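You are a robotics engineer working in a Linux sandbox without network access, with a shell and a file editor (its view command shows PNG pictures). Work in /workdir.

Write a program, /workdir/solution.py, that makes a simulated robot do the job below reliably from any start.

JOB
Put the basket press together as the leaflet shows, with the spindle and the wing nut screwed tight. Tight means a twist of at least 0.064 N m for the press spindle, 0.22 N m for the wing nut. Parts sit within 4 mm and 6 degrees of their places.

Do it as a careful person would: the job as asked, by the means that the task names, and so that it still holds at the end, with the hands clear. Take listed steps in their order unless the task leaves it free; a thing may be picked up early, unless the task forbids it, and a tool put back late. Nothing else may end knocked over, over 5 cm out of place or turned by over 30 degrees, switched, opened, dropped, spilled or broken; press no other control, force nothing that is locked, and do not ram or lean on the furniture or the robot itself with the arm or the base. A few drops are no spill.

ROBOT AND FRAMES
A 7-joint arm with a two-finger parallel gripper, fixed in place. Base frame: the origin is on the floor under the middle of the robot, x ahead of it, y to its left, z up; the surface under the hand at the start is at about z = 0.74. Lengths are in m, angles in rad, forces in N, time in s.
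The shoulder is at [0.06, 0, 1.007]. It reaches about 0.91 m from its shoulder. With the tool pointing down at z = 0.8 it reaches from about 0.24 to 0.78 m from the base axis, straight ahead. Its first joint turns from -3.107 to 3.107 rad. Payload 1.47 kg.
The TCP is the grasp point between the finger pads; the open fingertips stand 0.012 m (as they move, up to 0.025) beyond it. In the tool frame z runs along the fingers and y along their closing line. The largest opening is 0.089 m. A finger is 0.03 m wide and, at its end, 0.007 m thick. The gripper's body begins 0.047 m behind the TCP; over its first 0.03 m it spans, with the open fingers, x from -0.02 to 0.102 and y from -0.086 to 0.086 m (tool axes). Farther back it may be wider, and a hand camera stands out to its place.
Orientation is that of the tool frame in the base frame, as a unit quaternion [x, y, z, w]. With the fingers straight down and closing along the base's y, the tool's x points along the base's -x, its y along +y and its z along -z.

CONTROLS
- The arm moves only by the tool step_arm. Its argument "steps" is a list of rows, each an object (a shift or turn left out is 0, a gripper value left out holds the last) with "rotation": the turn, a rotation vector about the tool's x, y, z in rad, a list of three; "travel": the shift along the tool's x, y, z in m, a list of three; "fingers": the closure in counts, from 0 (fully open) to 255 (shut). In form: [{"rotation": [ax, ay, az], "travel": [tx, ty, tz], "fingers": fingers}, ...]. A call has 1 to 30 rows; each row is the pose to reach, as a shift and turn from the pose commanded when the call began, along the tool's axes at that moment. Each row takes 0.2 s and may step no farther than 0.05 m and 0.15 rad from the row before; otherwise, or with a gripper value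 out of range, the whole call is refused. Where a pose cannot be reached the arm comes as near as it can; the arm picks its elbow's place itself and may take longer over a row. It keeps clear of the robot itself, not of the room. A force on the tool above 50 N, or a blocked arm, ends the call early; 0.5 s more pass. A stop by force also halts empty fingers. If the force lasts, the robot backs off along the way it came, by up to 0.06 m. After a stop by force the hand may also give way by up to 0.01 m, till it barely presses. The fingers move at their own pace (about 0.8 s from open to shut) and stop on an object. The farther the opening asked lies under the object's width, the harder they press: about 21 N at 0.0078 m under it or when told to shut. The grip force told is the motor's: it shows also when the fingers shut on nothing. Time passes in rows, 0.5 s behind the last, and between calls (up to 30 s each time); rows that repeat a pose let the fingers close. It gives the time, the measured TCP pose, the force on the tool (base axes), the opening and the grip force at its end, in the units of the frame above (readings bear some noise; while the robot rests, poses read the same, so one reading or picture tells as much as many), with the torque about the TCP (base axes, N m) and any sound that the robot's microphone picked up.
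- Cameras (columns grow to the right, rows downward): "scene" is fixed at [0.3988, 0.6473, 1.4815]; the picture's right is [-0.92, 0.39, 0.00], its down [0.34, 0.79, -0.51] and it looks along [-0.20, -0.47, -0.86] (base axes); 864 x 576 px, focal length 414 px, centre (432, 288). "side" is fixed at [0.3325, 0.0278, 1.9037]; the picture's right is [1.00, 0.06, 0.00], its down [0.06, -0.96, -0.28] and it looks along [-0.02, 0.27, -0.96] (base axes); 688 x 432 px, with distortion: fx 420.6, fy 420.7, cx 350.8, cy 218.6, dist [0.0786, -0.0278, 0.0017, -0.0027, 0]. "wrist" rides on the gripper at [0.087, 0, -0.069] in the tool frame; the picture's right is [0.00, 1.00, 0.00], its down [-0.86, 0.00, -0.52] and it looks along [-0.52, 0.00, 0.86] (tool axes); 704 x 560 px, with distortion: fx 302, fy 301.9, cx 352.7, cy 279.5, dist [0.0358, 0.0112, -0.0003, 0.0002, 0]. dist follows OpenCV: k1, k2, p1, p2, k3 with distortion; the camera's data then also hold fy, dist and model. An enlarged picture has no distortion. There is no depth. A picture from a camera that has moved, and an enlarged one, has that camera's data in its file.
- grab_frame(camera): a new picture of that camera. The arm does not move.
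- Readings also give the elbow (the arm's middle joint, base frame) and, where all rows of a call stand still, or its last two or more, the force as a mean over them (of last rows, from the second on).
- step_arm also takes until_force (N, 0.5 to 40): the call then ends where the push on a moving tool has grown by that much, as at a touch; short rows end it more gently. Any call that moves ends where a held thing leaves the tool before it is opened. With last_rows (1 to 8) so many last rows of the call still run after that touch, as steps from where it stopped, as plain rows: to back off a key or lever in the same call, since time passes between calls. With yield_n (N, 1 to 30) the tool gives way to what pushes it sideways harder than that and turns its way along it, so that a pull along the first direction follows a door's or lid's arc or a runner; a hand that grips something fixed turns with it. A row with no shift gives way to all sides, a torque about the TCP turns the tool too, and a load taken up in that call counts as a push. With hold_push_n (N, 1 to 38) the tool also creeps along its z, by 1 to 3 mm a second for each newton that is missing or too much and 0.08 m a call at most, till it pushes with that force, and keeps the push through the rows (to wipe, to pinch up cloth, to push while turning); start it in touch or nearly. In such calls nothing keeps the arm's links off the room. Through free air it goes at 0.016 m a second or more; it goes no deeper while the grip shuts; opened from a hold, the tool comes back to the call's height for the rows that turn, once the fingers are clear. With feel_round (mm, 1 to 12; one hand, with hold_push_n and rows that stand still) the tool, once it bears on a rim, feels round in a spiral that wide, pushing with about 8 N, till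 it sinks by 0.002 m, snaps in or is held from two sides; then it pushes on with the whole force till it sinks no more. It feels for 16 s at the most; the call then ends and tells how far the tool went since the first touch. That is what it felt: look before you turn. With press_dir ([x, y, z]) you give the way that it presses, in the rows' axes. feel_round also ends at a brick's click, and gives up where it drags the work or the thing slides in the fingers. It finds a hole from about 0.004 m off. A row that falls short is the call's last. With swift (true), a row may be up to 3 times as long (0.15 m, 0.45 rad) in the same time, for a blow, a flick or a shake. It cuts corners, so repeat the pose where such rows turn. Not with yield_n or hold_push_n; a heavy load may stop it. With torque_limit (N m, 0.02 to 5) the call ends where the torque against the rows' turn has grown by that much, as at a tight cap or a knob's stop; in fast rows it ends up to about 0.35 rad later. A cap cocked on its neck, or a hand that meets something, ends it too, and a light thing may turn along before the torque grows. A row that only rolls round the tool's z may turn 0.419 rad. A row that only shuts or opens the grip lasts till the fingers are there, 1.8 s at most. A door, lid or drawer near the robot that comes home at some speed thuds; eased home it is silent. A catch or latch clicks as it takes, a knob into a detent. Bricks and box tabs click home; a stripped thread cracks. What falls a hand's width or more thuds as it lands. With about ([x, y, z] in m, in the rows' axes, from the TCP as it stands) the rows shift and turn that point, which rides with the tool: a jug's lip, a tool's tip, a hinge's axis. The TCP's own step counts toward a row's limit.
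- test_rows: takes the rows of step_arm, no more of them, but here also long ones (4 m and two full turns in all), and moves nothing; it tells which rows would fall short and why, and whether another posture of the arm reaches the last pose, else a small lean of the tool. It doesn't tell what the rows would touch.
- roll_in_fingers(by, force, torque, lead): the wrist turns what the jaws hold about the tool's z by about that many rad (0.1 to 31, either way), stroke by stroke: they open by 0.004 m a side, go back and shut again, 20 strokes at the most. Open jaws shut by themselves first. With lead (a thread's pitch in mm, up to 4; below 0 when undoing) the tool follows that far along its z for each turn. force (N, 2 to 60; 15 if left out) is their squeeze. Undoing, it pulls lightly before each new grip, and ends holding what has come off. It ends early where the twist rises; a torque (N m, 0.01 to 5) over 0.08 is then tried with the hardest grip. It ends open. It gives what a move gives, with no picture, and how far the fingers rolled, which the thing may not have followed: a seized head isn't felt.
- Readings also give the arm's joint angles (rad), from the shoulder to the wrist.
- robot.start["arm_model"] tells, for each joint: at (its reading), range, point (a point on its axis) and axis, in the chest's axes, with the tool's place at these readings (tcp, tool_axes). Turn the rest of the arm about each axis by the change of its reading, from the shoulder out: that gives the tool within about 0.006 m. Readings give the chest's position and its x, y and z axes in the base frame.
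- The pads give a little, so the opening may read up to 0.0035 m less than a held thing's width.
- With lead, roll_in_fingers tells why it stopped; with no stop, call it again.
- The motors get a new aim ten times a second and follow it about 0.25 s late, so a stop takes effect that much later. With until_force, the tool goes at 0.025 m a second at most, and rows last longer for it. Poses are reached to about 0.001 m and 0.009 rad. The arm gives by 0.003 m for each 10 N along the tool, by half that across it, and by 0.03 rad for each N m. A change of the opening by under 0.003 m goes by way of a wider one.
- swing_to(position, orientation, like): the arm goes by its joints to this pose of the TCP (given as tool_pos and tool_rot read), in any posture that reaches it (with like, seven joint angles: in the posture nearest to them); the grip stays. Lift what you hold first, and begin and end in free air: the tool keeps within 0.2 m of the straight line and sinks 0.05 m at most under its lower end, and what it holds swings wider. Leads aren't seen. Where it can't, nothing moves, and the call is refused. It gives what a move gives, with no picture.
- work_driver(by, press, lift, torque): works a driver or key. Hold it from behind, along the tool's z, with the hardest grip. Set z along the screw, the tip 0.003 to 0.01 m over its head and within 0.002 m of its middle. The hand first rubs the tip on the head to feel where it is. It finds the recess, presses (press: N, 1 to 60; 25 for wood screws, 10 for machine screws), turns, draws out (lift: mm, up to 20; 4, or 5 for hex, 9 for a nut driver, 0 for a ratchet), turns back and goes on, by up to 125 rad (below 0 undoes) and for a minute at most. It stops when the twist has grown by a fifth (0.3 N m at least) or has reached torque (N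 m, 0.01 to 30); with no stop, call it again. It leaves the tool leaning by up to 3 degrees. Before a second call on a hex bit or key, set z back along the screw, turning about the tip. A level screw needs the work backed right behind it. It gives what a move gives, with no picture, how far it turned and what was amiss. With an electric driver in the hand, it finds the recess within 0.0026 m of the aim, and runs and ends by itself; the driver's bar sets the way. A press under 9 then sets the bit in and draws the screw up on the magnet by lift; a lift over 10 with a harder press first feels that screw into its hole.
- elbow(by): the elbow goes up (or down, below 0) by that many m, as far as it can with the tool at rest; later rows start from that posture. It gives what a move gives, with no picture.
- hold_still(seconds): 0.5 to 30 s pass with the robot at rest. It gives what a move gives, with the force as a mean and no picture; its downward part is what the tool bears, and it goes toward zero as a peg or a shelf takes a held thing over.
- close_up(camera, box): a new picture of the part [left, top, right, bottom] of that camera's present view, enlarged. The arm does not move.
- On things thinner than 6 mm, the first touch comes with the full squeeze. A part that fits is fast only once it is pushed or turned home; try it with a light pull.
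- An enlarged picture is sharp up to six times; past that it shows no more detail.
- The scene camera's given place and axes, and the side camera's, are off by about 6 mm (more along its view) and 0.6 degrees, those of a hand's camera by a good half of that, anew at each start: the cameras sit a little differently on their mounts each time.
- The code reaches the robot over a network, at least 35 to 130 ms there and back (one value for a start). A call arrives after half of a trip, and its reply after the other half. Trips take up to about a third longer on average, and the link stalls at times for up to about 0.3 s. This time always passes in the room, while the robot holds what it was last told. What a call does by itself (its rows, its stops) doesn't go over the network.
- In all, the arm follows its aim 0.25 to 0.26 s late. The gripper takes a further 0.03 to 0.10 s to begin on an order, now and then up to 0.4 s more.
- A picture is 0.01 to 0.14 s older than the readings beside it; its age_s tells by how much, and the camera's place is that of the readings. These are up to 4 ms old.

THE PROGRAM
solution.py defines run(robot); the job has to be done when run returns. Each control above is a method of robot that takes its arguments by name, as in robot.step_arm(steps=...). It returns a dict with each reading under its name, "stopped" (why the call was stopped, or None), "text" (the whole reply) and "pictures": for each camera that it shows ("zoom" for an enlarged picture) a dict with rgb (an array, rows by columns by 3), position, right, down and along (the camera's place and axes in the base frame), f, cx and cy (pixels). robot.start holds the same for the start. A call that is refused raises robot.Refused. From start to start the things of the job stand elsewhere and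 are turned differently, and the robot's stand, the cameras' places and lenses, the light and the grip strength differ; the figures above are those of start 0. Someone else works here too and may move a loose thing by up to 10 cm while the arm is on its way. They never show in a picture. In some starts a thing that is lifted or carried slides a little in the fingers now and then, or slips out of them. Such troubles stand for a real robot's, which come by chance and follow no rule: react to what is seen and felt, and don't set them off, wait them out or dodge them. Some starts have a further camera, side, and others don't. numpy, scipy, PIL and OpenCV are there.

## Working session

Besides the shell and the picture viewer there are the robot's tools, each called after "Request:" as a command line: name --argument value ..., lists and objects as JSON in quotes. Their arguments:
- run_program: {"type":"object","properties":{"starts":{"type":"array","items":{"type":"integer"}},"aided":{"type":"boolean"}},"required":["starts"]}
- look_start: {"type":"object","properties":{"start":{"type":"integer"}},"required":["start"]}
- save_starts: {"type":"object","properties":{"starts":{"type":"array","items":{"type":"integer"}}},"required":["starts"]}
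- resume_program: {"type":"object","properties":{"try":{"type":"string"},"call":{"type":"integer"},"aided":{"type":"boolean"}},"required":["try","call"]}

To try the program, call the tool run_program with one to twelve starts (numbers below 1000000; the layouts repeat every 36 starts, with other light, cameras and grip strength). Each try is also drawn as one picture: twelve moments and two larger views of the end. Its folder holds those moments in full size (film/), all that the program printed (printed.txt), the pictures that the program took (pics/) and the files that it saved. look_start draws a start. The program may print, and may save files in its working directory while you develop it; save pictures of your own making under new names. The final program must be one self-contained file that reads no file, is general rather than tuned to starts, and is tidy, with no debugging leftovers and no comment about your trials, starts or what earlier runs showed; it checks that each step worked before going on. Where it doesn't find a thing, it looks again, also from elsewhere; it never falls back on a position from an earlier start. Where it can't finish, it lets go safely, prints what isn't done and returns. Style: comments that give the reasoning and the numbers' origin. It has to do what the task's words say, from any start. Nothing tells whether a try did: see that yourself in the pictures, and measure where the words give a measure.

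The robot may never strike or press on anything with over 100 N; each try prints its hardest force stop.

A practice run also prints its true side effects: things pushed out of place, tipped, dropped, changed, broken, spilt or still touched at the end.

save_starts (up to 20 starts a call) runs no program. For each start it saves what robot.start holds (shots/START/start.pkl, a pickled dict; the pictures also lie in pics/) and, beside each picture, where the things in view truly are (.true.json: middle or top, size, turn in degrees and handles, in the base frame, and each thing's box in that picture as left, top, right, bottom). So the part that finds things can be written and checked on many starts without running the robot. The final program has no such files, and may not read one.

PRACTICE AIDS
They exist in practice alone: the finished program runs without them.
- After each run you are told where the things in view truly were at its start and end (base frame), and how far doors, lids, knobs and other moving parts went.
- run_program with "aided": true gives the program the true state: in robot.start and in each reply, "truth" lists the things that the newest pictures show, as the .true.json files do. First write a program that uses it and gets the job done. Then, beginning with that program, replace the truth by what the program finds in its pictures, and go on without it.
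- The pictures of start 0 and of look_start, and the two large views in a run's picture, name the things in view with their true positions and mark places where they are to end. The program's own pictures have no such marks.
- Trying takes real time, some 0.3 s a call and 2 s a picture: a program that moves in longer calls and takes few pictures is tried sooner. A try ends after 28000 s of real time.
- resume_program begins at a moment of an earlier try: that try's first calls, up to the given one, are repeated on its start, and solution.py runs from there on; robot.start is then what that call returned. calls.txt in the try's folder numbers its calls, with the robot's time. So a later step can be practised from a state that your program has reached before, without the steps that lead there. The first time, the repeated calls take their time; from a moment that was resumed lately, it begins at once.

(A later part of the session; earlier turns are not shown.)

```bash
cd /workdir; grep -n "held \[\|twist" runs/050*/log.txt | head -80
```

```text
runs/050_start219/log.txt:186:[360 747] !! roll_in_fingers ['mean force: [0.19, 0.1, 0.13]', 'fingers rolled: 6.423', 'strokes: 5', 'stopped: the twist at the wrist rose to the torque asked for']
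runs/050_start219/log.txt:187:[360 747] rolled -3.60 0]] fingers rolled: 6.423 strokes: 5 stopped: the twist at the wrist rose to the torque asked for the twist at the wrist rose to the torque asked for
runs/050_start219/log.txt:287:[570 1090] twist -0.24 [0.02, -0.02, 0.17] [1.1, 1.0, -0.3] 29.90
runs/050_start219/log.txt:288:[571 1091] twist -0.32 [-0.03, 0.05, 0.1] [1.0, -2.0, 0.0] 29.70
runs/050_start219/log.txt:289:[572 1092] twist -0.39 [0.01, 0.02, 0.08] [1.0, -3.0, -0.5] 29.70
runs/050_start219/log.txt:290:[573 1093] twist -0.46 [-0.03, -0.06, 0.0] [1.6, -2.0, 1.1] 29.20
runs/050_start219/log.txt:291:[574 1095] twist -0.52 [0.04, -0.04, 0.16] [1.6, 0.8, -1.4] 28.80
runs/050_start219/log.txt:292:[575 1096] twist -0.59 [0.02, -0.03, 0.23] [4.3, 1.4, -1.7] 28.80
runs/050_start219/log.txt:293:[576 1097] twist -0.66 [0.01, -0.05, 0.27] [3.6, 0.0, -1.7] 28.80
runs/050_start219/log.txt:294:[577 1098] twist -0.74 [0.05, -0.03, 0.26] [3.7, -0.2, -2.2] 28.80
runs/050_start219/log.txt:295:[578 1099] twist -0.80 [0.02, -0.06, 0.33] [3.4, -0.5, -2.6] 29.30
runs/050_start219/log.txt:296:[579 1100] held [0.0, -0.06, 0.26]
runs/050_start219/log.txt:297:[580 1102] held [0.02, -0.05, 0.22]
runs/050_start219/log.txt:298:[581 1103] held [0.0, -0.02, 0.16]
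runs/050_start228/log.txt:188:[338 731] !! roll_in_fingers ['mean force: [0.1, -0.09, -0.14]', 'fingers rolled: 6.44', 'strokes: 5', 'stopped: the twist at the wrist rose to the torque asked for']
runs/050_start228/log.txt:189:[338 731] rolled -3.10 0]] fingers rolled: 6.44 strokes: 5 stopped: the twist at the wrist rose to the torque asked for the twist at the wrist rose to the torque asked for
runs/050_start228/log.txt:289:[541 1071] twist 2.55 [0.08, 0.01, 0.09] [-0.8, 1.2, -0.3] 29.90
runs/050_start228/log.txt:290:[542 1072] twist 2.48 [0.15, 0.01, 0.01] [-0.7, 2.2, 0.1] 29.60
runs/050_start228/log.txt:291:[543 1073] twist 2.41 [0.0, -0.03, 0.01] [2.3, 2.9, 0.3] 29.40
runs/050_start228/log.txt:292:[544 1074] twist 2.34 [0.03, 0.02, 0.18] [0.2, -0.1, 0.4] 28.90
runs/050_start228/log.txt:293:[545 1075] twist 2.27 [0.0, -0.02, 0.22] [-0.1, -0.5, -0.8] 28.90
runs/050_start228/log.txt:294:[546 1076] twist 2.21 [0.01, 0.02, 0.22] [1.1, 0.4, -0.5] 29.20
runs/050_start228/log.txt:295:[547 1077] twist 2.14 [0.04, 0.0, 0.26] [-1.0, -0.1, 0.5] 29.20
runs/050_start228/log.txt:296:[548 1078] twist 2.07 [-0.03, 0.01, 0.29] [0.4, 0.2, -0.5] 29.20
runs/050_start228/log.txt:297:[549 1079] twist 2.00 [0.02, -0.01, 0.22] [0.2, -0.5, 0.5] 29.70
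runs/050_start228/log.txt:298:[550 1080] twist 1.93 [0.03, 0.03, 0.21] [-0.3, -0.1, 0.0] 29.90
runs/050_start228/log.txt:299:[551 1081] twist 1.85 [0.0, 0.0, 0.14] [0.3, 0.1, -0.2] 29.90
runs/050_start228/log.txt:300:[552 1082] twist 1.79 [0.0, -0.01, 0.34] [0.9, -2.0, 0.2] 29.90
runs/050_start228/log.txt:301:[553 1084] held [0.0, 0.0, 0.26]
runs/050_start228/log.txt:302:[554 1085] held [0.0, 0.01, 0.19]
runs/050_start228/log.txt:303:[555 1086] held [-0.02, 0.01, 0.14]
runs/050_start229/log.txt:193:[357 722] !! roll_in_fingers ['mean force: [-0.01, -0.1, 0.04]', 'fingers rolled: 6.702', 'strokes: 5', 'stopped: the twist at the wrist rose to the torque asked for']
runs/050_start229/log.txt:194:[357 722] rolled -3.10 0]] fingers rolled: 6.702 strokes: 5 stopped: the twist at the wrist rose to the torque asked for the twist at the wrist rose to the torque asked for
runs/050_start229/log.txt:296:[571 1054] twist -0.58 [-0.01, 0.01, 0.13] [0.0, 0.0, -0.4] 29.80
runs/050_start229/log.txt:297:[572 1055] twist -0.65 [-0.04, -0.01, 0.22] [-0.8, 0.1, 1.0] 29.80
runs/050_start229/log.txt:298:[573 1056] twist -0.72 [0.03, -0.04, 0.19] [-1.4, 0.2, -1.2] 29.80
runs/050_start229/log.txt:299:[574 1057] twist -0.79 [-0.01, -0.02, 0.12] [-0.2, -0.1, -0.3] 29.90
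runs/050_start229/log.txt:300:[575 1058] twist -0.86 [0.02, 0.0, 0.05] [-2.3, -1.3, -0.3] 29.10
runs/050_start229/log.txt:301:[576 1059] twist -0.93 [-0.04, -0.02, 0.19] [-1.7, -2.4, 0.6] 28.70
runs/050_start229/log.txt:302:[577 1060] twist -1.00 [0.03, 0.0, 0.2] [-1.1, -0.9, -0.4] 28.70
runs/050_start229/log.txt:303:[578 1061] twist -1.07 [-0.01, 0.0, 0.3] [0.3, -0.5, -0.8] 28.70
runs/050_start229/log.txt:304:[579 1062] twist -1.14 [0.01, -0.01, 0.29] [-0.2, -1.8, -0.3] 28.70
runs/050_start229/log.txt:305:[580 1063] twist -1.21 [0.01, 0.02, 0.27] [-0.1, -1.6, 0.5] 29.10
runs/050_start229/log.txt:306:[581 1064] twist -1.28 [-0.04, -0.01, 0.37] [-0.7, -1.2, -0.3] 29.10
runs/050_start229/log.txt:307:[582 1065] held [-0.02, -0.02, 0.25]
runs/050_start229/log.txt:308:[583 1066] held [-0.02, 0.01, 0.2]
runs/050_start229/log.txt:309:[584 1067] held [0.01, 0.02, 0.2]
runs/050_start230/log.txt:190:[368 717] !! roll_in_fingers ['mean force: [-0.09, 0.04, 0.05]', 'fingers rolled: 6.702', 'strokes: 5', 'stopped: the twist at the wrist rose to the torque asked for']
runs/050_start230/log.txt:191:[368 717] rolled -3.10 0]] fingers rolled: 6.702 strokes: 5 stopped: the twist at the wrist rose to the torque asked for the twist at the wrist rose to the torque asked for
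runs/050_start230/log.txt:291:[581 1048] twist 2.55 [-0.02, 0.0, 0.1] [-0.2, -1.3, 2.4] 29.80
runs/050_start230/log.txt:292:[582 1049] twist 2.48 [-0.02, -0.04, 0.07] [2.0, 1.5, -0.5] 29.60
runs/050_start230/log.txt:293:[583 1050] twist 2.40 [0.08, -0.01, -0.05] [0.0, -0.1, 0.6] 29.20
runs/050_start230/log.txt:294:[584 1051] twist 2.35 [0.01, 0.0, 0.18] [0.7, -0.1, -0.4] 28.90
runs/050_start230/log.txt:295:[585 1052] twist 2.27 [0.03, 0.01, 0.18] [-0.1, -0.3, 0.1] 28.90
runs/050_start230/log.txt:296:[586 1053] twist 2.21 [0.03, -0.02, 0.24] [-2.0, -1.3, -0.5] 29.20
runs/050_start230/log.txt:297:[587 1054] twist 2.14 [-0.01, -0.01, 0.25] [-1.4, -1.5, 0.2] 29.20
runs/050_start230/log.txt:298:[588 1055] twist 2.07 [-0.1, 0.04, 0.29] [1.6, -0.8, 0.6] 29.20
runs/050_start230/log.txt:299:[589 1056] twist 1.99 [0.03, 0.03, 0.2] [-1.6, -1.8, 0.3] 29.60
runs/050_start230/log.txt:300:[590 1057] twist 1.93 [0.03, 0.0, 0.15] [0.4, -0.8, -0.4] 30.00
runs/050_start230/log.txt:301:[591 1058] twist 1.85 [-0.01, 0.04, 0.1] [-3.1, -1.1, 0.4] 30.00
runs/050_start230/log.txt:302:[592 1059] twist 1.79 [0.01, -0.01, 0.31] [-0.8, -1.6, 0.0] 30.00
runs/050_start230/log.txt:303:[593 1060] twist 1.72 [-0.01, -0.01, 0.31] [0.4, -0.9, 0.1] 30.00
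runs/050_start230/log.txt:304:[594 1061] twist 1.65 [-0.02, -0.04, 0.33] [-0.3, -0.5, 0.3] 30.00
runs/050_start230/log.txt:305:[595 1062] held [0.0, 0.0, 0.22]
runs/050_start230/log.txt:306:[596 1063] held [-0.02, 0.0, 0.2]
runs/050_start230/log.txt:307:[597 1064] held [0.02, 0.0, 0.19]
runs/050_start231/log.txt:183:[350 704] !! roll_in_fingers ['mean force: [0.1, -0.01, -0.01]', 'fingers rolled: 6.667', 'strokes: 5', 'stopped: the twist at the wrist rose to the torque asked for']
runs/050_start231/log.txt:184:[350 704] rolled -2.80 0]] fingers rolled: 6.667 strokes: 5 stopped: the twist at the wrist rose to the torque asked for the twist at the wrist rose to the torque asked for
runs/050_start231/log.txt:286:[559 1032] twist 2.66 [-0.01, 0.01, 0.09] [0.1, -0.6, -0.1] 29.90
runs/050_start231/log.txt:287:[560 1034] twist 2.59 [-0.02, 0.0, 0.01] [0.6, 0.0, -2.0] 29.50
runs/050_start231/log.txt:288:[561 1034] twist 2.52 [0.01, 0.04, -0.08] [0.6, 0.2, -3.5] 28.90
runs/050_start231/log.txt:289:[562 1036] twist 2.46 [0.0, -0.01, 0.16] [-0.6, 0.3, -0.7] 28.80
runs/050_start231/log.txt:290:[563 1036] twist 2.39 [-0.01, 0.02, 0.24] [-3.0, 0.1, -1.3] 29.20
runs/050_start231/log.txt:291:[564 1037] twist 2.31 [0.04, 0.06, 0.21] [-2.2, 0.2, -0.8] 29.20
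runs/050_start231/log.txt:292:[565 1039] twist 2.25 [0.02, 0.01, 0.19] [0.3, 0.7, 0.7] 29.20
runs/050_start231/log.txt:293:[566 1040] twist 2.18 [-0.04, -0.01, 0.29] [-0.9, 0.0, 1.7] 29.20
runs/050_start231/log.txt:294:[567 1041] twist 2.11 [-0.04, -0.04, 0.17] [-0.7, 1.5, 1.4] 29.70
runs/050_start231/log.txt:295:[568 1042] twist 2.03 [0.1, -0.05, 0.12] [1.0, 2.0, 0.9] 29.80
runs/050_start231/log.txt:296:[569 1043] twist 1.96 [0.13, -0.07, 0.07] [0.6, 3.4, -0.5] 29.80
runs/050_start231/log.txt:297:[570 1044] twist 1.90 [0.06, -0.02, 0.22] [-0.6, 1.1, 0.5] 29.80
```

```bash
cd /workdir; cat dev/src/80_press.py
```

```text
# ---------------------------------------------------------------------------
# The leaflet's steps. Each tells whether it is done, and is called again till it is.
# ---------------------------------------------------------------------------

HUB_TOP = FLOOR + DISC.height + FOLLOWER.height
SPINDLE_TOP = SPINDLE_HOME + SPINDLE_LENGTH
NUT_HOME = HUB_TOP + 2 * BLOCK.height + WASHER.height
# The room that the press will take up.
PRESS = (tube(0.069, 0, FLOOR + STAVE_TOP) + HOOP.solids.at(upright((FLOOR + STAVE_SHOULDER) * UP, PI / 2))
         + tube(BLOCK.radius, 0, NUT_HOME) + tube(BORE, 0, SPINDLE_TOP))
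# Some 40 to 50 % more than the task asks for, since a twist is read with a noise of 0.02 N m.
SPINDLE_TWIST, NUT_TWIST = 0.1, 0.31


class Job(Worker):
    def survey(self):
        arm, bench = self.arm, self.bench
        # The wrist may begin turned far round: unwind it high above the table.
        expect(arm.lift(max(0.01, 1.15 - arm.pose[2, 3])))
        expect(arm.unwind())
        arm.raise_elbow()

        views, first = [], polar(arm.pose[:3, 3])[1]
        for heading in (first, 0.4, -0.4, 1.2, -1.2):
            views.append(self.overview(0.42, heading, 1.27))
            bench.tint = np.median(views[-1].image[:300, :, 1:], (0, 1))
            if bench.spot(bench.pan, views[-1:]):
                break
        else:
            raise GiveUp('the pan is nowhere to be seen')
        centre, heading = bench.pan.pose[:3, 3] + FLOOR * UP, polar(bench.pan.pose[:3, 3])[1]
        views += [self.overview(0.5, heading + 0.7), self.overview(0.56, heading), self.overview(0.58, heading - 0.55)]
        views += [self.view_from(centre, roll, 0.0, 0.46) for roll in (-1.6, 1.6)]
        self.calibrate(views)

        for distance, aside in [(0.4, -0.9), (0.4, 1.0), (0.68, 0.45), (0.68, -0.35), (0.3, 0.0), (None, None)]:
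            missing = [thing for thing in bench.things if thing.base is None and not thing.known
                       and not bench.spot(thing, views)]
            if not missing:
                break
            if distance is None:
                raise GiveUp('not found: ' + ', '.join(thing.name for thing in missing))
            views.append(self.overview(distance, heading + aside))
        bench.map_room(views)
        # Now that it is known where the hand may go, views from as near as the work will be.
        self.calibrate(views + [self.view_from(centre, roll, 0.3, 0.31) for roll in (2.2, 0.0)])
        return True

    def calibrate(self, views):
        self.bench.take_tint(views)
        error = self.bench.calibrate(views)
        if error is None:
            raise Mishap("the pictures of the pan don't agree")
        self.arm.error = error

    def draw_pan_near(self):
        """The parts go in from straight above, which the arm can do up to 0.635 m from its first axis.

        A pan that stands farther off is drawn in by its ring of sockets, with the fingers as a hook.
        """
        arm, bench, pan = self.arm, self.bench, self.bench.pan
        distance, heading = polar(pan.pose[:3, 3])
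        if distance < 0.635:
            return True
        others = bench.solids(pan)
        aside = max((0, 0.2, -0.2, 0.4, -0.4), key=lambda aside: others.gap(
            PAN.solids.at(shifted(pan.pose, (0.625 - distance) / np.cos(aside) * level(heading + aside))), 0.015))
        opening, play = 0.03, 0.034            # fingers so far open meet the ring so far from its middle
        back = -level(heading + aside)
        inside = hand_pose(apply(pan.pose, (FLOOR + 0.005 + fingertip(opening)) * UP), heading + aside)
        arm.fingers(opening)
        self.travel(shifted(inside, 0.1 * UP))
        if self.track(pan, arm.look()):
            expect(arm.line(inside, until_force=6))
            stopped = arm.line(shifted(inside, (play + (distance - 0.622) / np.cos(aside)) * back), pace=0.004, until_force=30)
            log('dragged', stopped, arm.reply['wrist_force'])  #dev
            pan.put(shifted(pan.pose, max(0, (arm.pose - inside)[:3, 3] @ back - play) * back))
            arm.line(shifted(arm.pose, -0.012 * back))
            self.withdraw(pan)
        self.find(pan)
        return False

    def clear_behind(self):
        """The arm can't reach over the finished press for a far part, so such parts are fetched while the pan is empty."""
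        bench = self.bench
        if self.held:
            return self.set_down([])
        for thing in [bench.hoop, bench.follower, *bench.blocks, bench.washer, bench.nut]:
            later = Plan(bench, thing, *(part for part in bench.things if part.shape in GRIPS))
            later.kit += PRESS.at(bench.pan.pose)
            if not later.can_take(Goal(None, thing.pose)):
                with contextlib.suppress(GiveUp):      # if it can't be moved, it may yet be got when its turn comes
                    self.pick_for(thing, [spot for spot in free_spots(bench, thing) if later.can_take(spot)])
                    return False
        return True

    def stack(self, thing, z, top, short=0.0):
        """Put a round part on the press's axis, with its underside at z; from top on down it is guided."""
        return self.fit(thing, [Goal(self.bench.pan, upright(z * UP, yaw), top - z, short) for yaw in ALL_ROUND])

    def next_of(self, things):
        """Of these like parts, the one to go on with: that in the hand, one that may be in the way, else the nearest.

        A stave that lies flat on the table waits till the rack has room for the hand to stand it up.
        """
        def rank(thing):
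            astray = thing.base is not self.bench.rack and (thing.pose[2, 3] > TABLE + 0.01 or lean_of(thing.pose) > 0.1)
            return thing is not self.held, not astray, thing.shape in FALLEN, polar(thing.pose[:3, 3])[0]

        return min((thing for thing in things if thing not in self.fitted), key=rank)

    def fit_disc(self):
        return self.stack(self.bench.disc, FLOOR, SOCKET_TOP)

    def fit_staves(self, count):
        """Till so many are in. From the far side round to the near one, so that only the last has to go in between two."""
        bench, stave = self.bench, self.next_of(self.bench.staves)
        sockets = [socket_pose(k) for k in range(12)
                   if all(apart(socket_pose(k), other.seat) > 0.01 for other in self.fitted)]
        socket = max(sockets, key=lambda seat: polar(apply(bench.pan.pose, seat[:3, 3]))[0])
        self.fit(stave, [Goal(bench.pan, socket @ spin(yaw), SOCKET_TOP - FLOOR) for yaw in (0, PI)])
        return len(self.fitted.intersection(bench.staves)) >= count

    def fit_hoop(self):
        """It rests on the staves' shoulders, with its ears square to the spout."""
        seats = [upright((FLOOR + STAVE_SHOULDER) * UP, yaw) for yaw in (PI / 2, -PI / 2)]
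        return self.fit(self.bench.hoop, [Goal(self.bench.pan, seat, STAVE_TOP - STAVE_SHOULDER) for seat in seats])

    def fit_follower(self):
        return self.stack(self.bench.follower, FLOOR + DISC.height, FLOOR + STAVE_TOP)

    def fit_spindle(self):
        return self.stack(self.bench.spindle, SPINDLE_LOOSE, HUB_TOP)

    def screw_spindle(self):
        arm, pan, spindle = self.arm, self.bench.pan, self.bench.spindle
        here = Goal(pan, spindle.seat)
        leg = Plan(self.bench, spindle).best(here, grips_at((0, 0), ALL_ROUND, 0.016, 0.14, [0.0]), [here])
        if not leg:
            raise GiveUp("the hand can't get at the spindle from straight above")
        self.take(spindle, leg[0])
        start = arm.pose[2, 3]
        arm.call('roll_in_fingers', by=31, force=15, torque=SPINDLE_TWIST, lead=1000 * PITCH)
        tight = 'torque asked' in arm.reply['text']
        log('rolled', 1000 * (arm.pose[2, 3] - start), arm.reply['text'].split('chest axes')[-1][50:].replace('\n', ' '), arm.reply['stopped'])  #dev
        sunk = max(SPINDLE_HOME, spindle.seat[2, 3] + arm.pose[2, 3] - start)
        spindle.put(pose((SPINDLE_HOME if tight else sunk) * UP), pan)
        self.withdraw(spindle)
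        expect(arm.unwind())
        return self.seated(spindle) and tight

    def fit_lower_block(self):
        """The spindle's top would meet the palm, so this block slides down its last 16 mm by itself."""
        return self.stack(self.next_of(self.bench.blocks), HUB_TOP, SPINDLE_TOP, 0.016)

    def fit_upper_block(self):
        return self.stack(self.next_of(self.bench.blocks), HUB_TOP + BLOCK.height, SPINDLE_TOP)

    def fit_washer(self):
        return self.stack(self.bench.washer, HUB_TOP + 2 * BLOCK.height, SPINDLE_TOP)

    def fit_nut(self):
        return self.stack(self.bench.nut, NUT_LOOSE, SPINDLE_TOP)

    def screw_nut(self):
        """By half turns, from a quarter turn to one side of the arm to as much to the other."""
        arm, pan, nut = self.arm, self.bench.pan, self.bench.nut
        grips = grips_at((0, 0), [0, PI], 0.030, 0.005, [0.0], play=0.01)
        snug = tight = False
        for _ in range(30):
            grip = min(grips, key=lambda grip: abs(wrap(roll_of(nut.pose @ grip.seat) - 0.9)))
            T = shifted(nut.pose @ grip.seat, (self.passing(nut, grip) + 0.004) * UP)
            if apart(T, arm.pose) > 0.005 or lean_of(arm.pose) < PI - 0.05:
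                arm.fingers(grip.opening)
                self.travel(T)
            expect(arm.roll(roll_of(arm.pose) - roll_of(T)))
            T, support = self.measure(nut, [self.look_at(nut, pan)], turns=0.7)
            if support > SURE:
                nut.put(upright((T[2, 3] - TABLE) * UP, yaw_of(T) - yaw_of(pan.pose)), pan)
            if tight:
                return nut.seat[2, 3] < NUT_HOME + 0.003
            self.grasp(nut, grip)
            start = roll_of(arm.pose)
            if snug:
                tight = self.tighten(NUT_TWIST)
            else:
                snug = bool(arm.roll(start + PI / 2, PITCH, pace=0.14, torque_limit=0.5 * NUT_TWIST))
            turned = start - roll_of(arm.pose)
            log('stroke', snug, tight, turned, 1000 * nut.seat[2, 3], arm.reply['wrist_force'], arm.reply['moment'], 1000 * arm.width)  #dev
            nut.put(shifted(nut.seat @ spin(-turned), -PITCH * turned / (2 * PI) * UP), pan)
            arm.fingers(grip.opening)
            self.withdraw(nut, 0.01)
        raise GiveUp("the wing nut doesn't come tight")

    def tighten(self, twist):
        """Turn on in small steps till the hand, at rest, holds this twist. Tells whether it came to that."""
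        arm = self.arm
        while roll_of(arm.pose) > -PI / 2:
            expect(arm.roll(0.07, PITCH, pace=0.04))
            log('twist', roll_of(arm.pose), arm.reply['moment'], arm.reply['wrist_force'], 1000 * arm.width)  #dev
            if arm.reply['moment'][2] > twist:
                for _ in range(3): arm.call('hold_still', seconds=0.5); log('held', arm.reply['moment'])  #dev
                return True
        return False

    def inspect(self):
        """With the hand clear, see from two sides that all that shows of the press is still in place."""
        bench = self.bench
        centre = apply(bench.pan.pose, HUB_TOP * UP)
        self.withdraw(bench.nut)
        self.arm.fingers(OPEN)
        views = [self.view_from(centre, roll, 0.0, 0.3) for roll in (1.2, -1.2)]
        self.track(bench.pan, views[-1])
        for thing in bench.within(bench.pan):
            T, support = refine(thing.shape, thing.pose, views, bench.solids(thing), SEATED_PLAY)
            log('end', thing.name, support, 1000 * (T - thing.pose)[:3, 3], np.degrees(rotvec(T @ inverse(thing.pose))))  #dev
            # The disc is hidden by now, and of the others little shows.
            if thing is not bench.disc and (support < SURE / 2 or not close(T, thing.pose, 0.004, 0.1)):
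                raise GiveUp(f'the {thing.name} seems to have left its place')
        return True

    def steps(self):
        return [('finding the parts', self.survey), ('the pan', self.draw_pan_near),
                ('fetching far parts', self.clear_behind), ('the drain disc', self.fit_disc),
                *[(f'stave {count}', functools.partial(self.fit_staves, count)) for count in range(1, 13)],
                ('the hoop', self.fit_hoop), ('the follower', self.fit_follower), ('the spindle', self.fit_spindle),
                ('tightening the spindle', self.screw_spindle), ('the lower block', self.fit_lower_block),
                ('the upper block', self.fit_upper_block), ('the washer', self.fit_washer),
                ('the wing nut', self.fit_nut), ('tightening the wing nut', self.screw_nut),
                ('the last look', self.inspect)]

    def work(self):
        steps = self.steps()
        try:
            while steps:
                self.done = len(self.steps()) - len(steps)  #dev
                if self.done < SKIP: steps.pop(0); continue  #dev
                self.persist(*steps[0])
                steps.pop(0)
            print('The press is put together.')
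        except GiveUp as reason:
            self.leave()
            print(f'Stopped: {reason}. Not done: ' + ', '.join(name for name, _ in steps) + '.')


def run(robot):
    robot = Counted(robot)  #dev
    job = Job(robot)  #dev
    if resumed(job): return  #dev
    return job.work()  #dev
    Job(robot).work()
```

```bash
cd /workdir; cat dev/src/50_arm.py; cat dev/build.py; cat dev/devtail.py
```

```text
# ---------------------------------------------------------------------------
# Moving
# ---------------------------------------------------------------------------

LEAST_SLACK = 0.008     # a fully stretched arm is clumsy
LEAST_REACH = 0.12      # of the wrist from the first axis: nearer, the elbow is at its stop
MOST_ROLL = 2.3         # of the hand against the arm: the last joint's 3.1 rad, less what the elbow's swing takes
MOST_LEAN = 1.1


class Mishap(Exception):
    """A step went wrong; it may be tried again."""


def eased(T, pivot):
    """T, or if the arm can't reach that, T leaning outward about pivot (tool frame) till it can."""
    frame = upright(apply(T, pivot), polar(T[:3, 3])[1])
    for _ in range(100):
        if slack(T) >= LEAST_SLACK:
            break
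        T = nudged(T, np.r_[0, 0, 0, 0, -0.008, 0], frame)
    return T


def straight(A, B):
    """Poses close together on the straight way from A to B."""
    step = np.r_[(inverse(A) @ B)[:3, 3], rotvec(inverse(A) @ B)]
    count = int(max(length(step[:3]) / 0.001, length(step[3:]) / 0.01)) + 1
    return [nudged(A, step * k / count, A) for k in range(1, count + 1)]


def swung(corners, pitch):
    """Poses about pitch apart on the way through these corners that the arm's joints like best."""
    path = [corners[0]]
    for a, b in zip(*(map(to_joint_like, some) for some in (corners, corners[1:]))):
        count = int(max(length((b - a)[:3] * [1, max(a[0], b[0]), 1]), 0.25 * length((b - a)[3:])) / pitch) + 1
        path += [from_joint_like(c) for c in np.linspace(a, b, count + 1)[1:]]
    return path


class Arm:
    def __init__(self, robot):
        self.robot = robot
        self.error = np.zeros(6)       # how the camera sits on its mount
        self.bias = np.zeros(3)        # of the pose readings against the camera's place, by which all is measured
        self.pivot = np.zeros(3)       # the foot of what is held, in the tool frame
        self.read(robot.start)

    def read(self, reply):
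        self.reply, self.width = reply, reply['gripper_width']
        self.told = pose(reply['tool_pos'], Rotation.from_quat(reply['tool_rot']).as_matrix())

    def call(self, control, **arguments):
        """Use a control that gives readings. Tells why the call was stopped, if it was."""
        try:
            self.read(getattr(self.robot, control)(**arguments))
        except self.robot.Refused as refusal:
            raise Mishap(str(refusal)) from refusal
        return self.reply.get('stopped')

    @property
    def pose(self):
        return shifted(self.told, self.bias)

    def step(self, rows, **how):
        """Rows as poses in the tool frame."""
        steps = [dict(travel=row[:3, 3].tolist(), rotation=rotvec(row).tolist()) for row in rows]
        return self.call('step_arm', steps=steps, **how)

    def follow(self, path, pace=0.045, **how):
        """Go along a path of close poses, in rows as long as pace and the robot allow."""
        while path:
            path, rows = [T for A, B in zip([self.pose, *path], path) for T in straight(A, B)], [self.pose]
            while path and len(rows) <= 30:
                T = path.pop(0)
                if not path or not close(rows[-1], path[0], pace, 0.135):
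                    rows.append(T)
            if self.step([inverse(rows[0]) @ T for T in rows[1:]], **how):
                return self.reply['stopped']
            if not close(rows[-1], self.pose, 0.015, 0.08):
                return 'the arm fell short'
        return None

    def line(self, *corners, pace=0.02, **how):
        path = [T for A, B in zip((self.pose, *corners), corners) for T in straight(A, B)]
        return self.follow([eased(T, self.pivot) for T in path], pace, **how)

    def lift(self, by, **how):
        return self.line(shifted(self.pose, by * UP), **how)

    def settle(self, T):
        """A move ends 1 to 3 mm off; go after what is left."""
        for _ in range(3):
            left = inverse(self.pose) @ eased(T, self.pivot)
            if length(apply(left, self.pivot) - self.pivot) < 0.0005 and length(rotvec(left)) < 0.006:
                break
            self.line(T)

    def roll(self, angle, lead=0.0, pace=0.41, **how):
        """Turn about the tool's own z, which may go 0.419 rad a row, and advance by lead for each turn."""
        angles = np.linspace(0, angle, int(abs(angle) / pace) + 2)[1:]
        return self.step([upright(lead * one / (2 * PI) * UP, one) for one in angles], **how)

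    def unwind(self):
        """Turn the last joint back to the middle of its range."""
        return self.roll(-self.reply['joint angles'][6])

    def pushing(self, force):
        """The arguments that make a move push straight down with this force."""
        return dict(hold_push_n=force, press_dir=(-self.pose[2, :3]).tolist())

    def press(self, force, **how):
        """Push straight down for a second."""
        return self.step([np.eye(4)] * 5, **self.pushing(force), **how)

    def fingers(self, width):
        counts = int(round(255 * (1 - np.clip(width / OPEN, 0, 1))))
        self.call('step_arm', steps=[dict(fingers=counts)])

    def untangle(self, empty):
        """A wrist that is bent backward may come forward by half a turn of the forearm, and then meets its stop.

        So an empty hand is brought back to the usual posture by the joints, high above everything; a hand
        that holds something only when it has come to that.
        """
        joints = self.reply['joint angles']
        if (any if empty else all)([abs(joints[4]) > PI / 2, joints[5] < 0.2]):
            self.lift(max(0.01, 1.17 - self.pose[2, 3]))
            heading = polar(self.pose[:3, 3])[1]
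            T = hand_pose(cartesian(0.5, heading, 1.2), heading)
            log('swing from', np.array(joints), np.array(self.reply['joint angles']))  #dev
            with contextlib.suppress(Mishap):          # if there is no way from here, there may be from the next place
                self.call('swing_to', position=T[:3, 3].tolist(), like=[heading, 0, 0, 1.6, 0, 1.6, 0],
                          orientation=Rotation.from_matrix(T[:3, :3]).as_quat().tolist())
            log('swung to', np.array(self.reply['joint angles']), self.reply['stopped'])  #dev

    def raise_elbow(self):
        """The arm lets its elbow drift aside, which uses up the wrist's roll and brings the forearm low."""
        if forearm_line(self.pose)[-1, 2] - self.reply['elbow'][2] > 0.025:
            self.call('elbow', by=0.3)

    def look(self, points=None):
        """A picture of the wrist camera, enlarged round these points, or whole."""
        low, high = np.zeros(2), np.array(PICTURE, float)
        if points is not None:
            local = apply(inverse(self.pose @ MOUNT), points)
            pixels = np.clip(local[:, :2] / np.maximum(local[:, 2:], 0.02) * FOCUS + high / 2, low, high)
            size = high * np.clip(((np.ptp(pixels, axis=0) + 60) / high).max(), 0.4, 1)
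            low = np.clip((pixels.min(0) + pixels.max(0) - size) / 2, 0, high - size)
            high = low + size
        reply = self.robot.close_up(camera='wrist', box=[int(edge) for edge in (*low, *high)])
        view = View(reply['pictures']['zoom'], self.width, self.error)
        self.bias = view.tool[:3, 3] - self.told[:3, 3]
        return view
"""build.py final | dev [RUN CALL] [x=experiment.py]"""
import sys,glob,base64,re
src=''.join(open(f).read() for f in sorted(glob.glob('/workdir/dev/src/*.py')))
a=[x for x in sys.argv[1:] if not x.startswith('x=')]; xs=[x[2:] for x in sys.argv if x.startswith('x=')]
if a[0]=='final': src=''.join(l for l in src.splitlines(True) if not l.rstrip().endswith('#dev'))
else:
    blob=base64.b64encode(open(f'/workdir/runs/{a[1]}/state_{a[2]}.z','rb').read()).decode() if len(a)>1 else ''
    src+=f'\nRESUME={blob!r}\nRESUME_CALL={a[2] if len(a)>1 else 0}\n'+open('/workdir/dev/devtail.py').read()+''.join(open('/workdir/dev/'+x).read() for x in xs)
compile(src,'solution.py','exec'); open('/workdir/solution.py','w').write(src); print(len(src.splitlines()),'lines')


import pickle, base64, zlib, time
np.set_printoptions(precision=3, suppress=True, linewidth=200)
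CALLS = [RESUME_CALL]
import sys
LOG = sys.stdout if 'pics' in globals() else open('log.txt', 'w')
class Counted:
    def __init__(s, robot): s._r = robot; s.start = robot.start; s.Refused = robot.Refused; Counted.last = robot.start
    def __getattr__(s, name):
        def call(**kw):
            r = getattr(s._r, name)(**kw); CALLS[0] += 1
            if 'tool_pos' in r: Counted.last = r
            if 'fell short' in r['text'] or 'falls short' in r['text'] or 'ound' in r['text'].split('\n')[-1] or (r.get('stopped') and not ('until_force' in kw or 'torque_limit' in kw)): log('!!', name, [l for l in r['text'].split('\n') if not l.startswith(('t:', 'tool_', 'wrist_f', 'moment', 'grip', 'joint', 'elbow', 'chest'))])
            return r
        return call
def log(*a):
    print(f'[{CALLS[0]} {Counted.last["t"]:.0f}]', *[f'{x:.2f}' if isinstance(x, (float, np.floating)) else np.round(x, 3 if np.abs(x).max() < 3.2 else 1) if isinstance(x, (np.ndarray,)) else x for x in a], flush=True, file=LOG)
def ref(job, t): return None if t is None else 'arm' if t is job.arm else job.bench.things.index(t)
def deref(job, i): return None if i is None else job.arm if i == 'arm' else job.bench.things[i]
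def mark(name, job, goal=None):
    b = job.bench
    st = dict(things=[(t.seat, ref(job, t.base), t.depth) for t in b.things], fallen={i: FALLEN.index(t.shape) for i, t in enumerate(b.things) if t.shape in FALLEN}, fitted=[ref(job, t) for t in job.fitted], tint=b.tint, table=b.table.astype('f2'), room=np.minimum(b.room, .12).astype('f2'), error=job.arm.error, bias=job.arm.bias,
              pivot=job.arm.pivot, held=ref(job, job.held), grip=job.grip and tuple(job.grip), goal=goal and (ref(job, goal.base), *goal[1:]), meant=job.goal and (ref(job, job.goal.base), *job.goal[1:]), extra={k: getattr(job, k) for k in EXTRA if hasattr(job, k)})
    open(f'state_{CALLS[0]}.z', 'wb').write(zlib.compress(pickle.dumps(st)))
    if name != 'mouth': log('==', name, 'q', np.array(Counted.last['joint angles']).round(1))
EXTRA = ['tries', 'done']
SKIP = 0
def load(job, blob):
    st = pickle.loads(zlib.decompress(blob)); b = job.bench
    for t, (seat, base, *d) in zip(b.things, st['things']): t.put(seat, deref(job, base), *(d or [t.depth if t.base is deref(job, base) else 0]))
    job.fitted = set([deref(job, i) for i in st['fitted']] if 'fitted' in st else b.within(b.pan))
    for i, k in st.get("fallen", {}).items(): b.things[i].shape = FALLEN[k]
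    b.tint, b.table, b.room = st['tint'], st['table'].astype(float), st['room'].astype(float)
    job.arm.error, job.arm.bias, job.arm.pivot = st['error'], st['bias'], st['pivot']
    job.held = deref(job, st['held']); job.grip = st['grip'] and Grip(*st['grip'])
    if job.grip and np.isscalar(job.grip.skew): job.grip = job.grip._replace(skew=spin(job.grip.skew))
    m = st.get('meant') or st['goal']; job.goal = Goal(deref(job, m[0]), *m[1:]) if m else Goal(b.pan, np.eye(4))
    for k, v in st['extra'].items(): setattr(job, k, v)
    return st['goal'] and Goal(deref(job, st['goal'][0]), *st['goal'][1:])
def resumed(job):
    goal = load(job, base64.b64decode(RESUME)) if RESUME else None
    global SKIP
    SKIP = getattr(job, 'done', 0)
    if 'experiment' in globals():
        experiment(job, goal); return True
```

```bash
cd /workdir; ls runs | sed 's/_start.*//' | uniq -c | tr '\n' ' '; echo; for d in runs/*; do [ -f $d/log.txt ] && { h=$(grep "held \[" $d/log.txt | sed 's/.*, \([-0-9.]*\)\]/\1/' | tr '\n' ' '); t=$(grep "] twist" $d/log.txt | sed 's/.*twist [-0-9.]* \[[^,]*, [^,]*, \([-0-9.]*\)\].*/\1/' | tr '\n' ' '); [ -n "$h" ] && echo "$(basename $d): $t | $h"; }; done | tail -70
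```

```text
      1 002       1 004       1 005       1 006       2 007       1 008       1 009       1 010       1 012      12 013       1 014       1 015       4 016      10 017      12 018       1 019      12 020      12 021       4 022       4 023       6 024       6 025      12 026       1 027       1 028       1 029       1 030       1 031       1 032       1 033       1 034       6 035      12 036       1 037       1 038      12 039      12 040      12 041      12 050 
018_start10: 0.12 0.03 -0.01 0.19 0.21 0.23 0.25 0.27 0.19 0.16 0.1 0.34  | 0.25 0.18 0.13 
018_start2: 0.17 0.2 0.18 0.14 0.07 0.05 0.22 0.27 0.32  | 0.24 0.19 0.15 
018_start28: 0.16 0.13 0.15 0.19 0.14 0.09 0.03 0.27 0.25 0.25 0.29 0.35  | 0.27 0.24 0.18 
018_start29: 0.19 0.16 0.09 0.05 0.2 0.23 0.24 0.31 0.32  | 0.22 0.18 0.14 
018_start31: 0.21 0.15 0.13 0.06 0.22 0.22 0.3 0.26 0.35  | 0.28 0.18 0.18 
018_start32: 0.22 0.2 0.09 0.04 0.21 0.2 0.26 0.28 0.34  | 0.21 0.17 0.14 
018_start34: 0.15 0.19 0.2 0.11 0.05 0.24 0.25 0.32  | 0.22 0.2 0.17 
018_start4: 0.22 0.17 0.09 0.08 0.2 0.2 0.25 0.3 0.35  | 0.22 0.27 0.21 
020_start41: 0.19 0.16 0.13 -0.01 0.01 0.22 0.2 0.26 0.33  | 0.22 0.19 0.16 
020_start42: 0.12 0.08 0.0 0.18 0.23 0.26 0.25 0.34  | 0.26 0.19 0.15 
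020_start43: 0.11 0.08 -0.03 0.14 0.21 0.17 0.21 0.26 0.3 0.3 0.32  | 0.27 0.2 0.18 
020_start47: 0.19 0.2 0.13 -0.07 0.05 0.24 0.26 0.27 0.34  | 0.26 0.23 0.2 
020_start48: 0.22 0.18 0.26 0.19 0.09 0.01 0.2 0.24 0.32  | 0.21 0.22 0.18 
020_start49: 0.17 0.07 0.07 -0.06 0.17 0.23 0.29 0.26 0.32  | 0.19 0.21 0.19 
020_start50: 0.22 0.25 0.24 0.2 0.1 0.02 0.21 0.23 0.34  | 0.24 0.19 0.18 
020_start52: 0.18 0.17 0.13 0.05 0.01 0.24 0.26 0.28 0.29 0.27 0.3 0.36  | 0.35 0.27 0.22 
020_start53: 0.17 0.15 0.08 0.02 0.18 0.24 0.22 0.3 0.31 0.31 0.3 0.26 0.2 0.24 0.34  | 0.32 0.21 0.17 
020_start54: 0.19 0.21 0.16 0.18 0.08 0.1 0.26 0.26 0.34  | 0.25 0.2 0.15 
021_start39: 0.15 0.19 0.13 0.05 0.17 0.22 0.27 0.3 0.28 0.27 0.35  | 0.3 0.21 0.19 
021_start44: 0.21 0.12 0.12 -0.02 0.15 0.17 0.2 0.3 0.26 0.34  | 0.34 0.21 0.12 
021_start45: 0.15 0.15 0.14 0.09 -0.01 0.17 0.24 0.22 0.27 0.32  | 0.25 0.22 0.19 
021_start51: 0.17 0.17 0.22 0.15 0.1 0.04 0.25 0.24 0.31 0.35  | 0.26 0.21 0.17 
021_start57: 0.17 0.21 0.12 0.06 0.1 0.23 0.23 0.26 0.29 0.33  | 0.27 0.2 0.15 
021_start58: 0.21 0.1 0.07 0.05 0.2 0.3 0.27 0.29 0.36  | 0.27 0.21 0.21 
021_start61: 0.18 0.15 0.1 0.03 0.21 0.2 0.25 0.25 0.36  | 0.23 0.18 0.23 
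021_start62: 0.21 0.18 0.25 0.19 0.16 0.05 0.22 0.29 0.3 0.35  | 0.29 0.24 0.2 
021_start66: 0.18 0.18 0.19 0.1 0.04 0.17 0.2 0.27 0.32  | 0.25 0.16 0.17 
021_start69: 0.13 0.16 0.18 0.12 0.08 -0.01 0.23 0.27 0.29 0.35  | 0.31 0.21 0.2 
021_start95: 0.19 0.21 0.2 0.16 0.13 0.09 0.23 0.27 0.32  | 0.28 0.18 0.12 
023_start23: 0.15 0.12 0.04 0.08 0.21 0.22 0.24 0.31 0.26 0.33  | 0.24 0.19 0.2 
023_start5: 0.18 0.15 0.21 0.13 0.11 -0.01 0.15 0.23 0.27 0.26 0.3 0.33  | 0.25 0.25 0.18 
024_start3: 0.21 0.23 0.2 0.13 0.05 0.24 0.27 0.33  | 0.28 0.22 0.18 
025_start31: 0.18 0.17 0.11 0.06 0.17 0.26 0.23 0.26 0.31 0.41  | 0.27 0.2 0.22 
026_start108: 0.15 0.22 0.16 0.1 0.1 0.14 0.23 0.31 0.3 0.38  | 0.29 0.23 0.17 
026_start110: 0.09 0.08 0.03 -0.02 0.21 0.2 0.23 0.26 0.3 0.32  | 0.29 0.25 0.18 
026_start113: 0.17 0.1 0.08 -0.03 0.15 0.2 0.17 0.21 0.29 0.25 0.24 0.16 0.07 0.28 0.39  | 0.3 0.26 0.23 
026_start115: 0.17 0.11 0.07 0.01 0.16 0.23 0.25 0.27 0.28 0.3 0.36  | 0.27 0.29 0.24 
026_start121: 0.18 0.15 0.04 0.03 0.24 0.21 0.25 0.28 0.35  | 0.28 0.23 0.21 
026_start122: 0.17 0.01 0.05 0.06 0.18 0.23 0.29 0.31 0.29 0.39  | 0.24 0.25 0.08 
026_start125: 0.16 0.11 0.01 0.07 0.2 0.17 0.21 0.28 0.33  | 0.23 0.21 0.18 
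026_start126: 0.22 0.24 0.23 0.15 0.11 0.02 0.26 0.26 0.29 0.31 0.33  | 0.26 0.18 0.18 
026_start129: 0.15 0.19 0.14 0.08 0.0 0.17 0.25 0.24 0.29 0.32  | 0.24 0.22 0.14 
026_start133: 0.15 0.25 0.21 0.16 0.14 0.0 0.25 0.3 0.35  | 0.22 0.19 0.17 
032_start119: 0.13 0.05 -0.01 0.16 0.18 0.19 0.23 0.2 0.28 0.34  | 0.25 0.17 0.16 
033_start138: 0.12 0.08 0.0 0.16 0.18 0.16 0.24 0.26 0.28 0.19 0.15 0.12 0.28 0.38  | 0.29 0.24 0.2 
035_start152: 0.2 0.19 0.22 0.12 0.1 0.1 0.24 0.28 0.3 0.34  | 0.27 0.3 0.26 
035_start157: 0.21 0.07 0.11 0.01 0.14 0.23 0.23 0.29 0.28 0.37  | 0.3 0.22 0.18 
035_start170: 0.15 0.22 0.09 0.06 0.13 0.15 0.22 0.29 0.27 0.37  | 0.28 0.26 0.22 
036_start180: 0.16 0.07 -0.01 0.18 0.24 0.21 0.22 0.25 0.3 0.24 0.21 0.14 0.29 0.29 0.4  | 0.29 0.22 0.19 
036_start182: 0.14 0.19 0.09 0.0 0.13 0.17 0.25 0.28 0.31 0.31 0.36  | 0.25 0.19 0.17 
036_start183: 0.2 0.13 0.09 0.06 0.16 0.17 0.24 0.27 0.28 0.35  | 0.27 0.2 0.17 
036_start184: 0.18 0.25 0.2 0.2 0.1 0.0 0.28 0.31 0.29 0.36  | 0.24 0.19 0.21 
036_start185: 0.15 0.16 0.08 0.04 0.03 0.21 0.28 0.31 0.27 0.3 0.33  | 0.3 0.2 0.19 
036_start186: 0.11 0.19 0.11 0.12 0.0 0.19 0.25 0.22 0.29 0.34  | 0.25 0.2 0.16 
036_start187: 0.14 0.19 0.19 0.15 0.09 -0.03 0.2 0.26 0.28 0.36  | 0.2 0.22 0.18 
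036_start189: 0.13 0.09 -0.03 0.21 0.25 0.28 0.25 0.33  | 0.24 0.18 0.19 
036_start190: 0.17 0.12 0.11 -0.01 0.17 0.21 0.25 0.27 0.31 0.33  | 0.28 0.24 0.2 
036_start191: 0.21 0.2 0.21 0.16 0.0 0.2 0.26 0.29 0.3 0.36  | 0.26 0.24 0.21 
050_start219: 0.17 0.1 0.08 0.0 0.16 0.23 0.27 0.26 0.33  | 0.26 0.22 0.16 
050_start228: 0.09 0.01 0.01 0.18 0.22 0.22 0.26 0.29 0.22 0.21 0.14 0.34  | 0.26 0.19 0.14 
050_start229: 0.13 0.22 0.19 0.12 0.05 0.19 0.2 0.3 0.29 0.27 0.37  | 0.25 0.2 0.2 
050_start230: 0.1 0.07 -0.05 0.18 0.18 0.24 0.25 0.29 0.2 0.15 0.1 0.31 0.31 0.33  | 0.22 0.2 0.19 
050_start231: 0.09 0.01 -0.08 0.16 0.24 0.21 0.19 0.29 0.17 0.12 0.07 0.22 0.34  | 0.23 0.22 0.18 
050_start547: 0.19 0.17 0.13 0.05 0.05 0.19 0.22 0.19 0.31 0.36  | 0.26 0.22 0.19 
050_start568: 0.21 0.22 0.23 0.16 0.14 0.06 0.26 0.29 0.27 0.41  | 0.32 0.23 0.18 
050_start570: 0.16 0.17 0.13 0.11 0.05 0.18 0.19 0.24 0.28 0.25 0.34  | 0.25 0.24 0.14 
050_start582: 0.19 0.2 0.22 0.23 0.13 0.06 0.27 0.26 0.32  | 0.26 0.21 0.15 
050_start597: 0.15 0.06 0.01 0.14 0.21 0.23 0.27 0.3 0.3 0.27 0.36  | 0.3 0.26 0.2 
050_start601: 0.16 0.15 0.06 0.02 0.2 0.22 0.33  | 0.18 0.19 0.15 
050_start622: 0.21 0.23 0.23 0.19 0.06 0.09 0.24 0.28 0.3 0.35  | 0.27 0.23 0.14 
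```

```bash
cd /workdir; sed -n 255,330p runs/050_start228/log.txt; cat runs/050_start228/printed.txt; ls runs/050_start228
```

```text
[464 931] measure wing nut 0.88 [-0.063 -0.073  0.754] [0.672 0.263 0.269]
[468 937] gripped 30.40 [-0.11   0.106  1.126] [-1.7, -1.7, 1.1] 20.90
[469 942] stroke False False 3.13 205.93 [0.7, 0.1, 2.2] [0.01, 0.04, 0.03] 30.40
[473 947] track pan 0.69 [0.019 0.065] -0.00
[473 947] measure wing nut 0.88 [-0.085 -0.071  0.337] [0.744 0.268 0.096]
[475 952] gripped 30.10 [-0.321 -0.332 -0.154] [0.0, -0.9, -0.8] 20.90
[476 957] stroke False False 3.15 204.77 [0.4, 0.1, -0.4] [-0.01, 0.0, -0.02] 30.10
[480 962] track pan 0.68 [-0.351  0.135] -0.00
[480 962] measure wing nut 0.88 [-0.021 -0.141  0.04 ] [0.775 0.384 0.168]
[483 967] gripped 30.20 [-0.306 -0.277 -0.722] [-0.9, -0.6, 0.3] 21.30
[484 972] stroke False False 3.14 203.31 [-0.4, -0.1, -0.8] [0.07, 0.02, 0.01] 30.20
[488 977] track pan 0.68 [ 0.248 -0.001] -0.00
[488 977] measure wing nut 0.89 [-0.103 -0.066  0.888] [0.797 0.388 0.145]
[493 984] gripped 30.20 [-0.601  0.254 -0.072] [-0.4, -0.9, 0.0] 20.40
[494 990] stroke False False 3.14 202.70 [-1.5, -1.6, 2.6] [0.01, 0.0, 0.01] 30.20
[498 995] track pan 0.69 [ 0.018 -0.136] 0.00
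[498 995] measure wing nut 0.90 [-0.084 -0.058  0.607] [ 0.715  0.374 -0.057]
[503 1002] gripped 30.00 [-0.999  0.576  0.381] [-2.1, -1.2, -0.8] 20.70
[504 1007] stroke False False 3.14 201.80 [-1.9, -3.2, 2.9] [-0.06, -0.02, 0.03] 30.00
[508 1013] track pan 0.68 [0.012 0.066] -0.00
[508 1013] measure wing nut 0.89 [-0.057 -0.212  0.227] [1.342 0.738 0.115]
[513 1021] gripped 29.90 [-0.62  -0.003  0.081] [-1.5, -1.7, 1.3] 21.10
[514 1026] stroke False False 3.15 200.53 [-0.4, -3.8, 0.9] [-0.01, -0.08, 0.01] 29.90
[518 1031] track pan 0.69 [-0.247  0.017] 0.00
[518 1031] measure wing nut 0.90 [-0.092 -0.089  0.687] [0.785 0.453 0.095]
[521 1036] gripped 30.00 [-0.234  0.329  0.227] [-2.0, -0.6, 0.1] 21.00
[522 1042] stroke False False 3.14 199.71 [0.7, -1.0, -0.2] [-0.04, 0.05, 0.02] 30.00
[526 1046] track pan 0.69 [0.067 0.061] 0.00
[526 1046] measure wing nut 0.92 [-0.116 -0.068  0.365] [ 0.891  0.482 -0.055]
[531 1054] gripped 29.80 [-0.404 -0.082  0.084] [-0.4, 0.4, -0.3] 21.20
[532 1058] stroke True False 2.35 198.58 [0.3, -1.9, -0.2] [0.03, -0.02, -0.13] 28.80
[536 1063] track pan 0.64 [-0.132 -0.293] 0.00
[536 1063] measure wing nut 0.82 [ 0.163 -0.138  0.439] [-0.3  0.9 14.9]
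[540 1070] gripped 29.90 [-0.035  0.179  0.346] [-0.2, 0.3, 0.6] 21.30
[541 1071] twist 2.55 [0.08, 0.01, 0.09] [-0.8, 1.2, -0.3] 29.90
[542 1072] twist 2.48 [0.15, 0.01, 0.01] [-0.7, 2.2, 0.1] 29.60
[543 1073] twist 2.41 [0.0, -0.03, 0.01] [2.3, 2.9, 0.3] 29.40
[544 1074] twist 2.34 [0.03, 0.02, 0.18] [0.2, -0.1, 0.4] 28.90
[545 1075] twist 2.27 [0.0, -0.02, 0.22] [-0.1, -0.5, -0.8] 28.90
[546 1076] twist 2.21 [0.01, 0.02, 0.22] [1.1, 0.4, -0.5] 29.20
[547 1077] twist 2.14 [0.04, 0.0, 0.26] [-1.0, -0.1, 0.5] 29.20
[548 1078] twist 2.07 [-0.03, 0.01, 0.29] [0.4, 0.2, -0.5] 29.20
[549 1079] twist 2.00 [0.02, -0.01, 0.22] [0.2, -0.5, 0.5] 29.70
[550 1080] twist 1.93 [0.03, 0.03, 0.21] [-0.3, -0.1, 0.0] 29.90
[551 1081] twist 1.85 [0.0, 0.0, 0.14] [0.3, 0.1, -0.2] 29.90
[552 1082] twist 1.79 [0.0, -0.01, 0.34] [0.9, -2.0, 0.2] 29.90
[553 1084] held [0.0, 0.0, 0.26]
[554 1085] held [0.0, 0.01, 0.19]
[555 1086] held [-0.02, 0.01, 0.14]
[555 1086] stroke True True 0.83 197.89 [-0.5, -0.8, -0.1] [-0.02, 0.01, 0.14] 29.90
[559 1090] track pan 0.63 [0.334 0.212] -0.00
[559 1090] measure wing nut 0.81 [-0.236 -0.245  0.509] [ 0.8  0.8 32.9]
[559 1090] == step the last look q [ 0.4  0.2  0.2  1.6 -0.   1.3 -1.8]
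[565 1099] track pan 0.67 [ 0.213 -0.45 ] 0.00
[565 1099] end follower 0.66 [-0.423  0.419 -0.194] [ 0.109 -0.279  0.005]
[565 1099] end hoop 0.82 [ 0.377  0.049 -0.383] [-0.046  0.031 -0.072]
[565 1099] end drain disc 0.00 [0. 0. 0.] [0. 0. 0.]
[565 1099] end wing nut 0.82 [-0.106  0.159  0.425] [-0.122 -0.811  0.043]
[565 1099] end washer 0.76 [0.279 0.023 0.108] [0.366 0.11  0.011]
[565 1099] end block 0.61 [0.272 0.88  0.318] [-1.383 -0.492  0.01 ]
[565 1099] end block 0.46 [ 0.301  0.667 -0.259] [-0.775  0.219  0.007]
[565 1099] end spindle 0.97 [-0.043  0.006 -1.597] [-0.057 -0.12   0.   ]
[565 1099] end stave 0.54 [ 0.038  0.159 -0.559] [-0.275 -0.209 -0.06 ]
[565 1099] end stave 0.66 [-0.02   0.12  -0.194] [ 0.016  0.083 -0.052]
[565 1099] end stave 0.58 [-0.392  0.164 -0.447] [-0.141 -0.266  0.104]
[565 1099] end stave 0.67 [ 0.131  0.15  -0.542] [-0.102 -0.095 -0.407]
[565 1099] end stave 0.56 [-0.046  0.098  0.013] [ 0.077 -0.024 -0.143]
[565 1099] end stave 0.46 [-0.122 -0.136 -0.2  ] [-0.24  -0.103 -0.271]
[565 1099] end stave 0.64 [-0.416  0.382 -0.437] [ 0.071 -0.122 -0.097]
[565 1099] end stave 0.58 [-0.069  0.073 -0.342] [-0.209 -0.189 -0.218]
[565 1099] end stave 0.50 [ 0.074  0.083 -0.516] [ 0.154 -0.198 -0.09 ]
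[565 1099] end stave 0.44 [-0.14   0.031 -0.077] [-0.317 -0.021  0.069]
[565 1099] end stave 0.61 [ 0.017  0.198 -0.564] [ 0.12  -0.208 -0.256]
[565 1099] end stave 0.66 [ 0.105  0.169 -0.424] [-0.093 -0.19  -0.068]
the drain disc: stopped in row 8: the held thing left the tool
The press is put together.
calls.txt
film
film.png
log.txt
pics
printed.txt
solution.py
state_103.z
state_118.z
state_122.z
state_136.z
state_140.z
state_155.z
state_159.z
state_174.z
state_178.z
state_18.z
state_193.z
state_197.z
state_210.z
state_214.z
state_227.z
state_231.z
state_244.z
state_248.z
state_262.z
state_266.z
state_28.z
state_280.z
state_284.z
state_299.z
state_303.z
state_319.z
state_323.z
state_332.z
state_341.z
state_356.z
state_360.z
state_375.z
state_379.z
state_38.z
state_392.z
state_396.z
state_407.z
state_412.z
state_49.z
state_53.z
state_559.z
state_64.z
state_68.z
state_81.z
state_85.z
state_99.z
```

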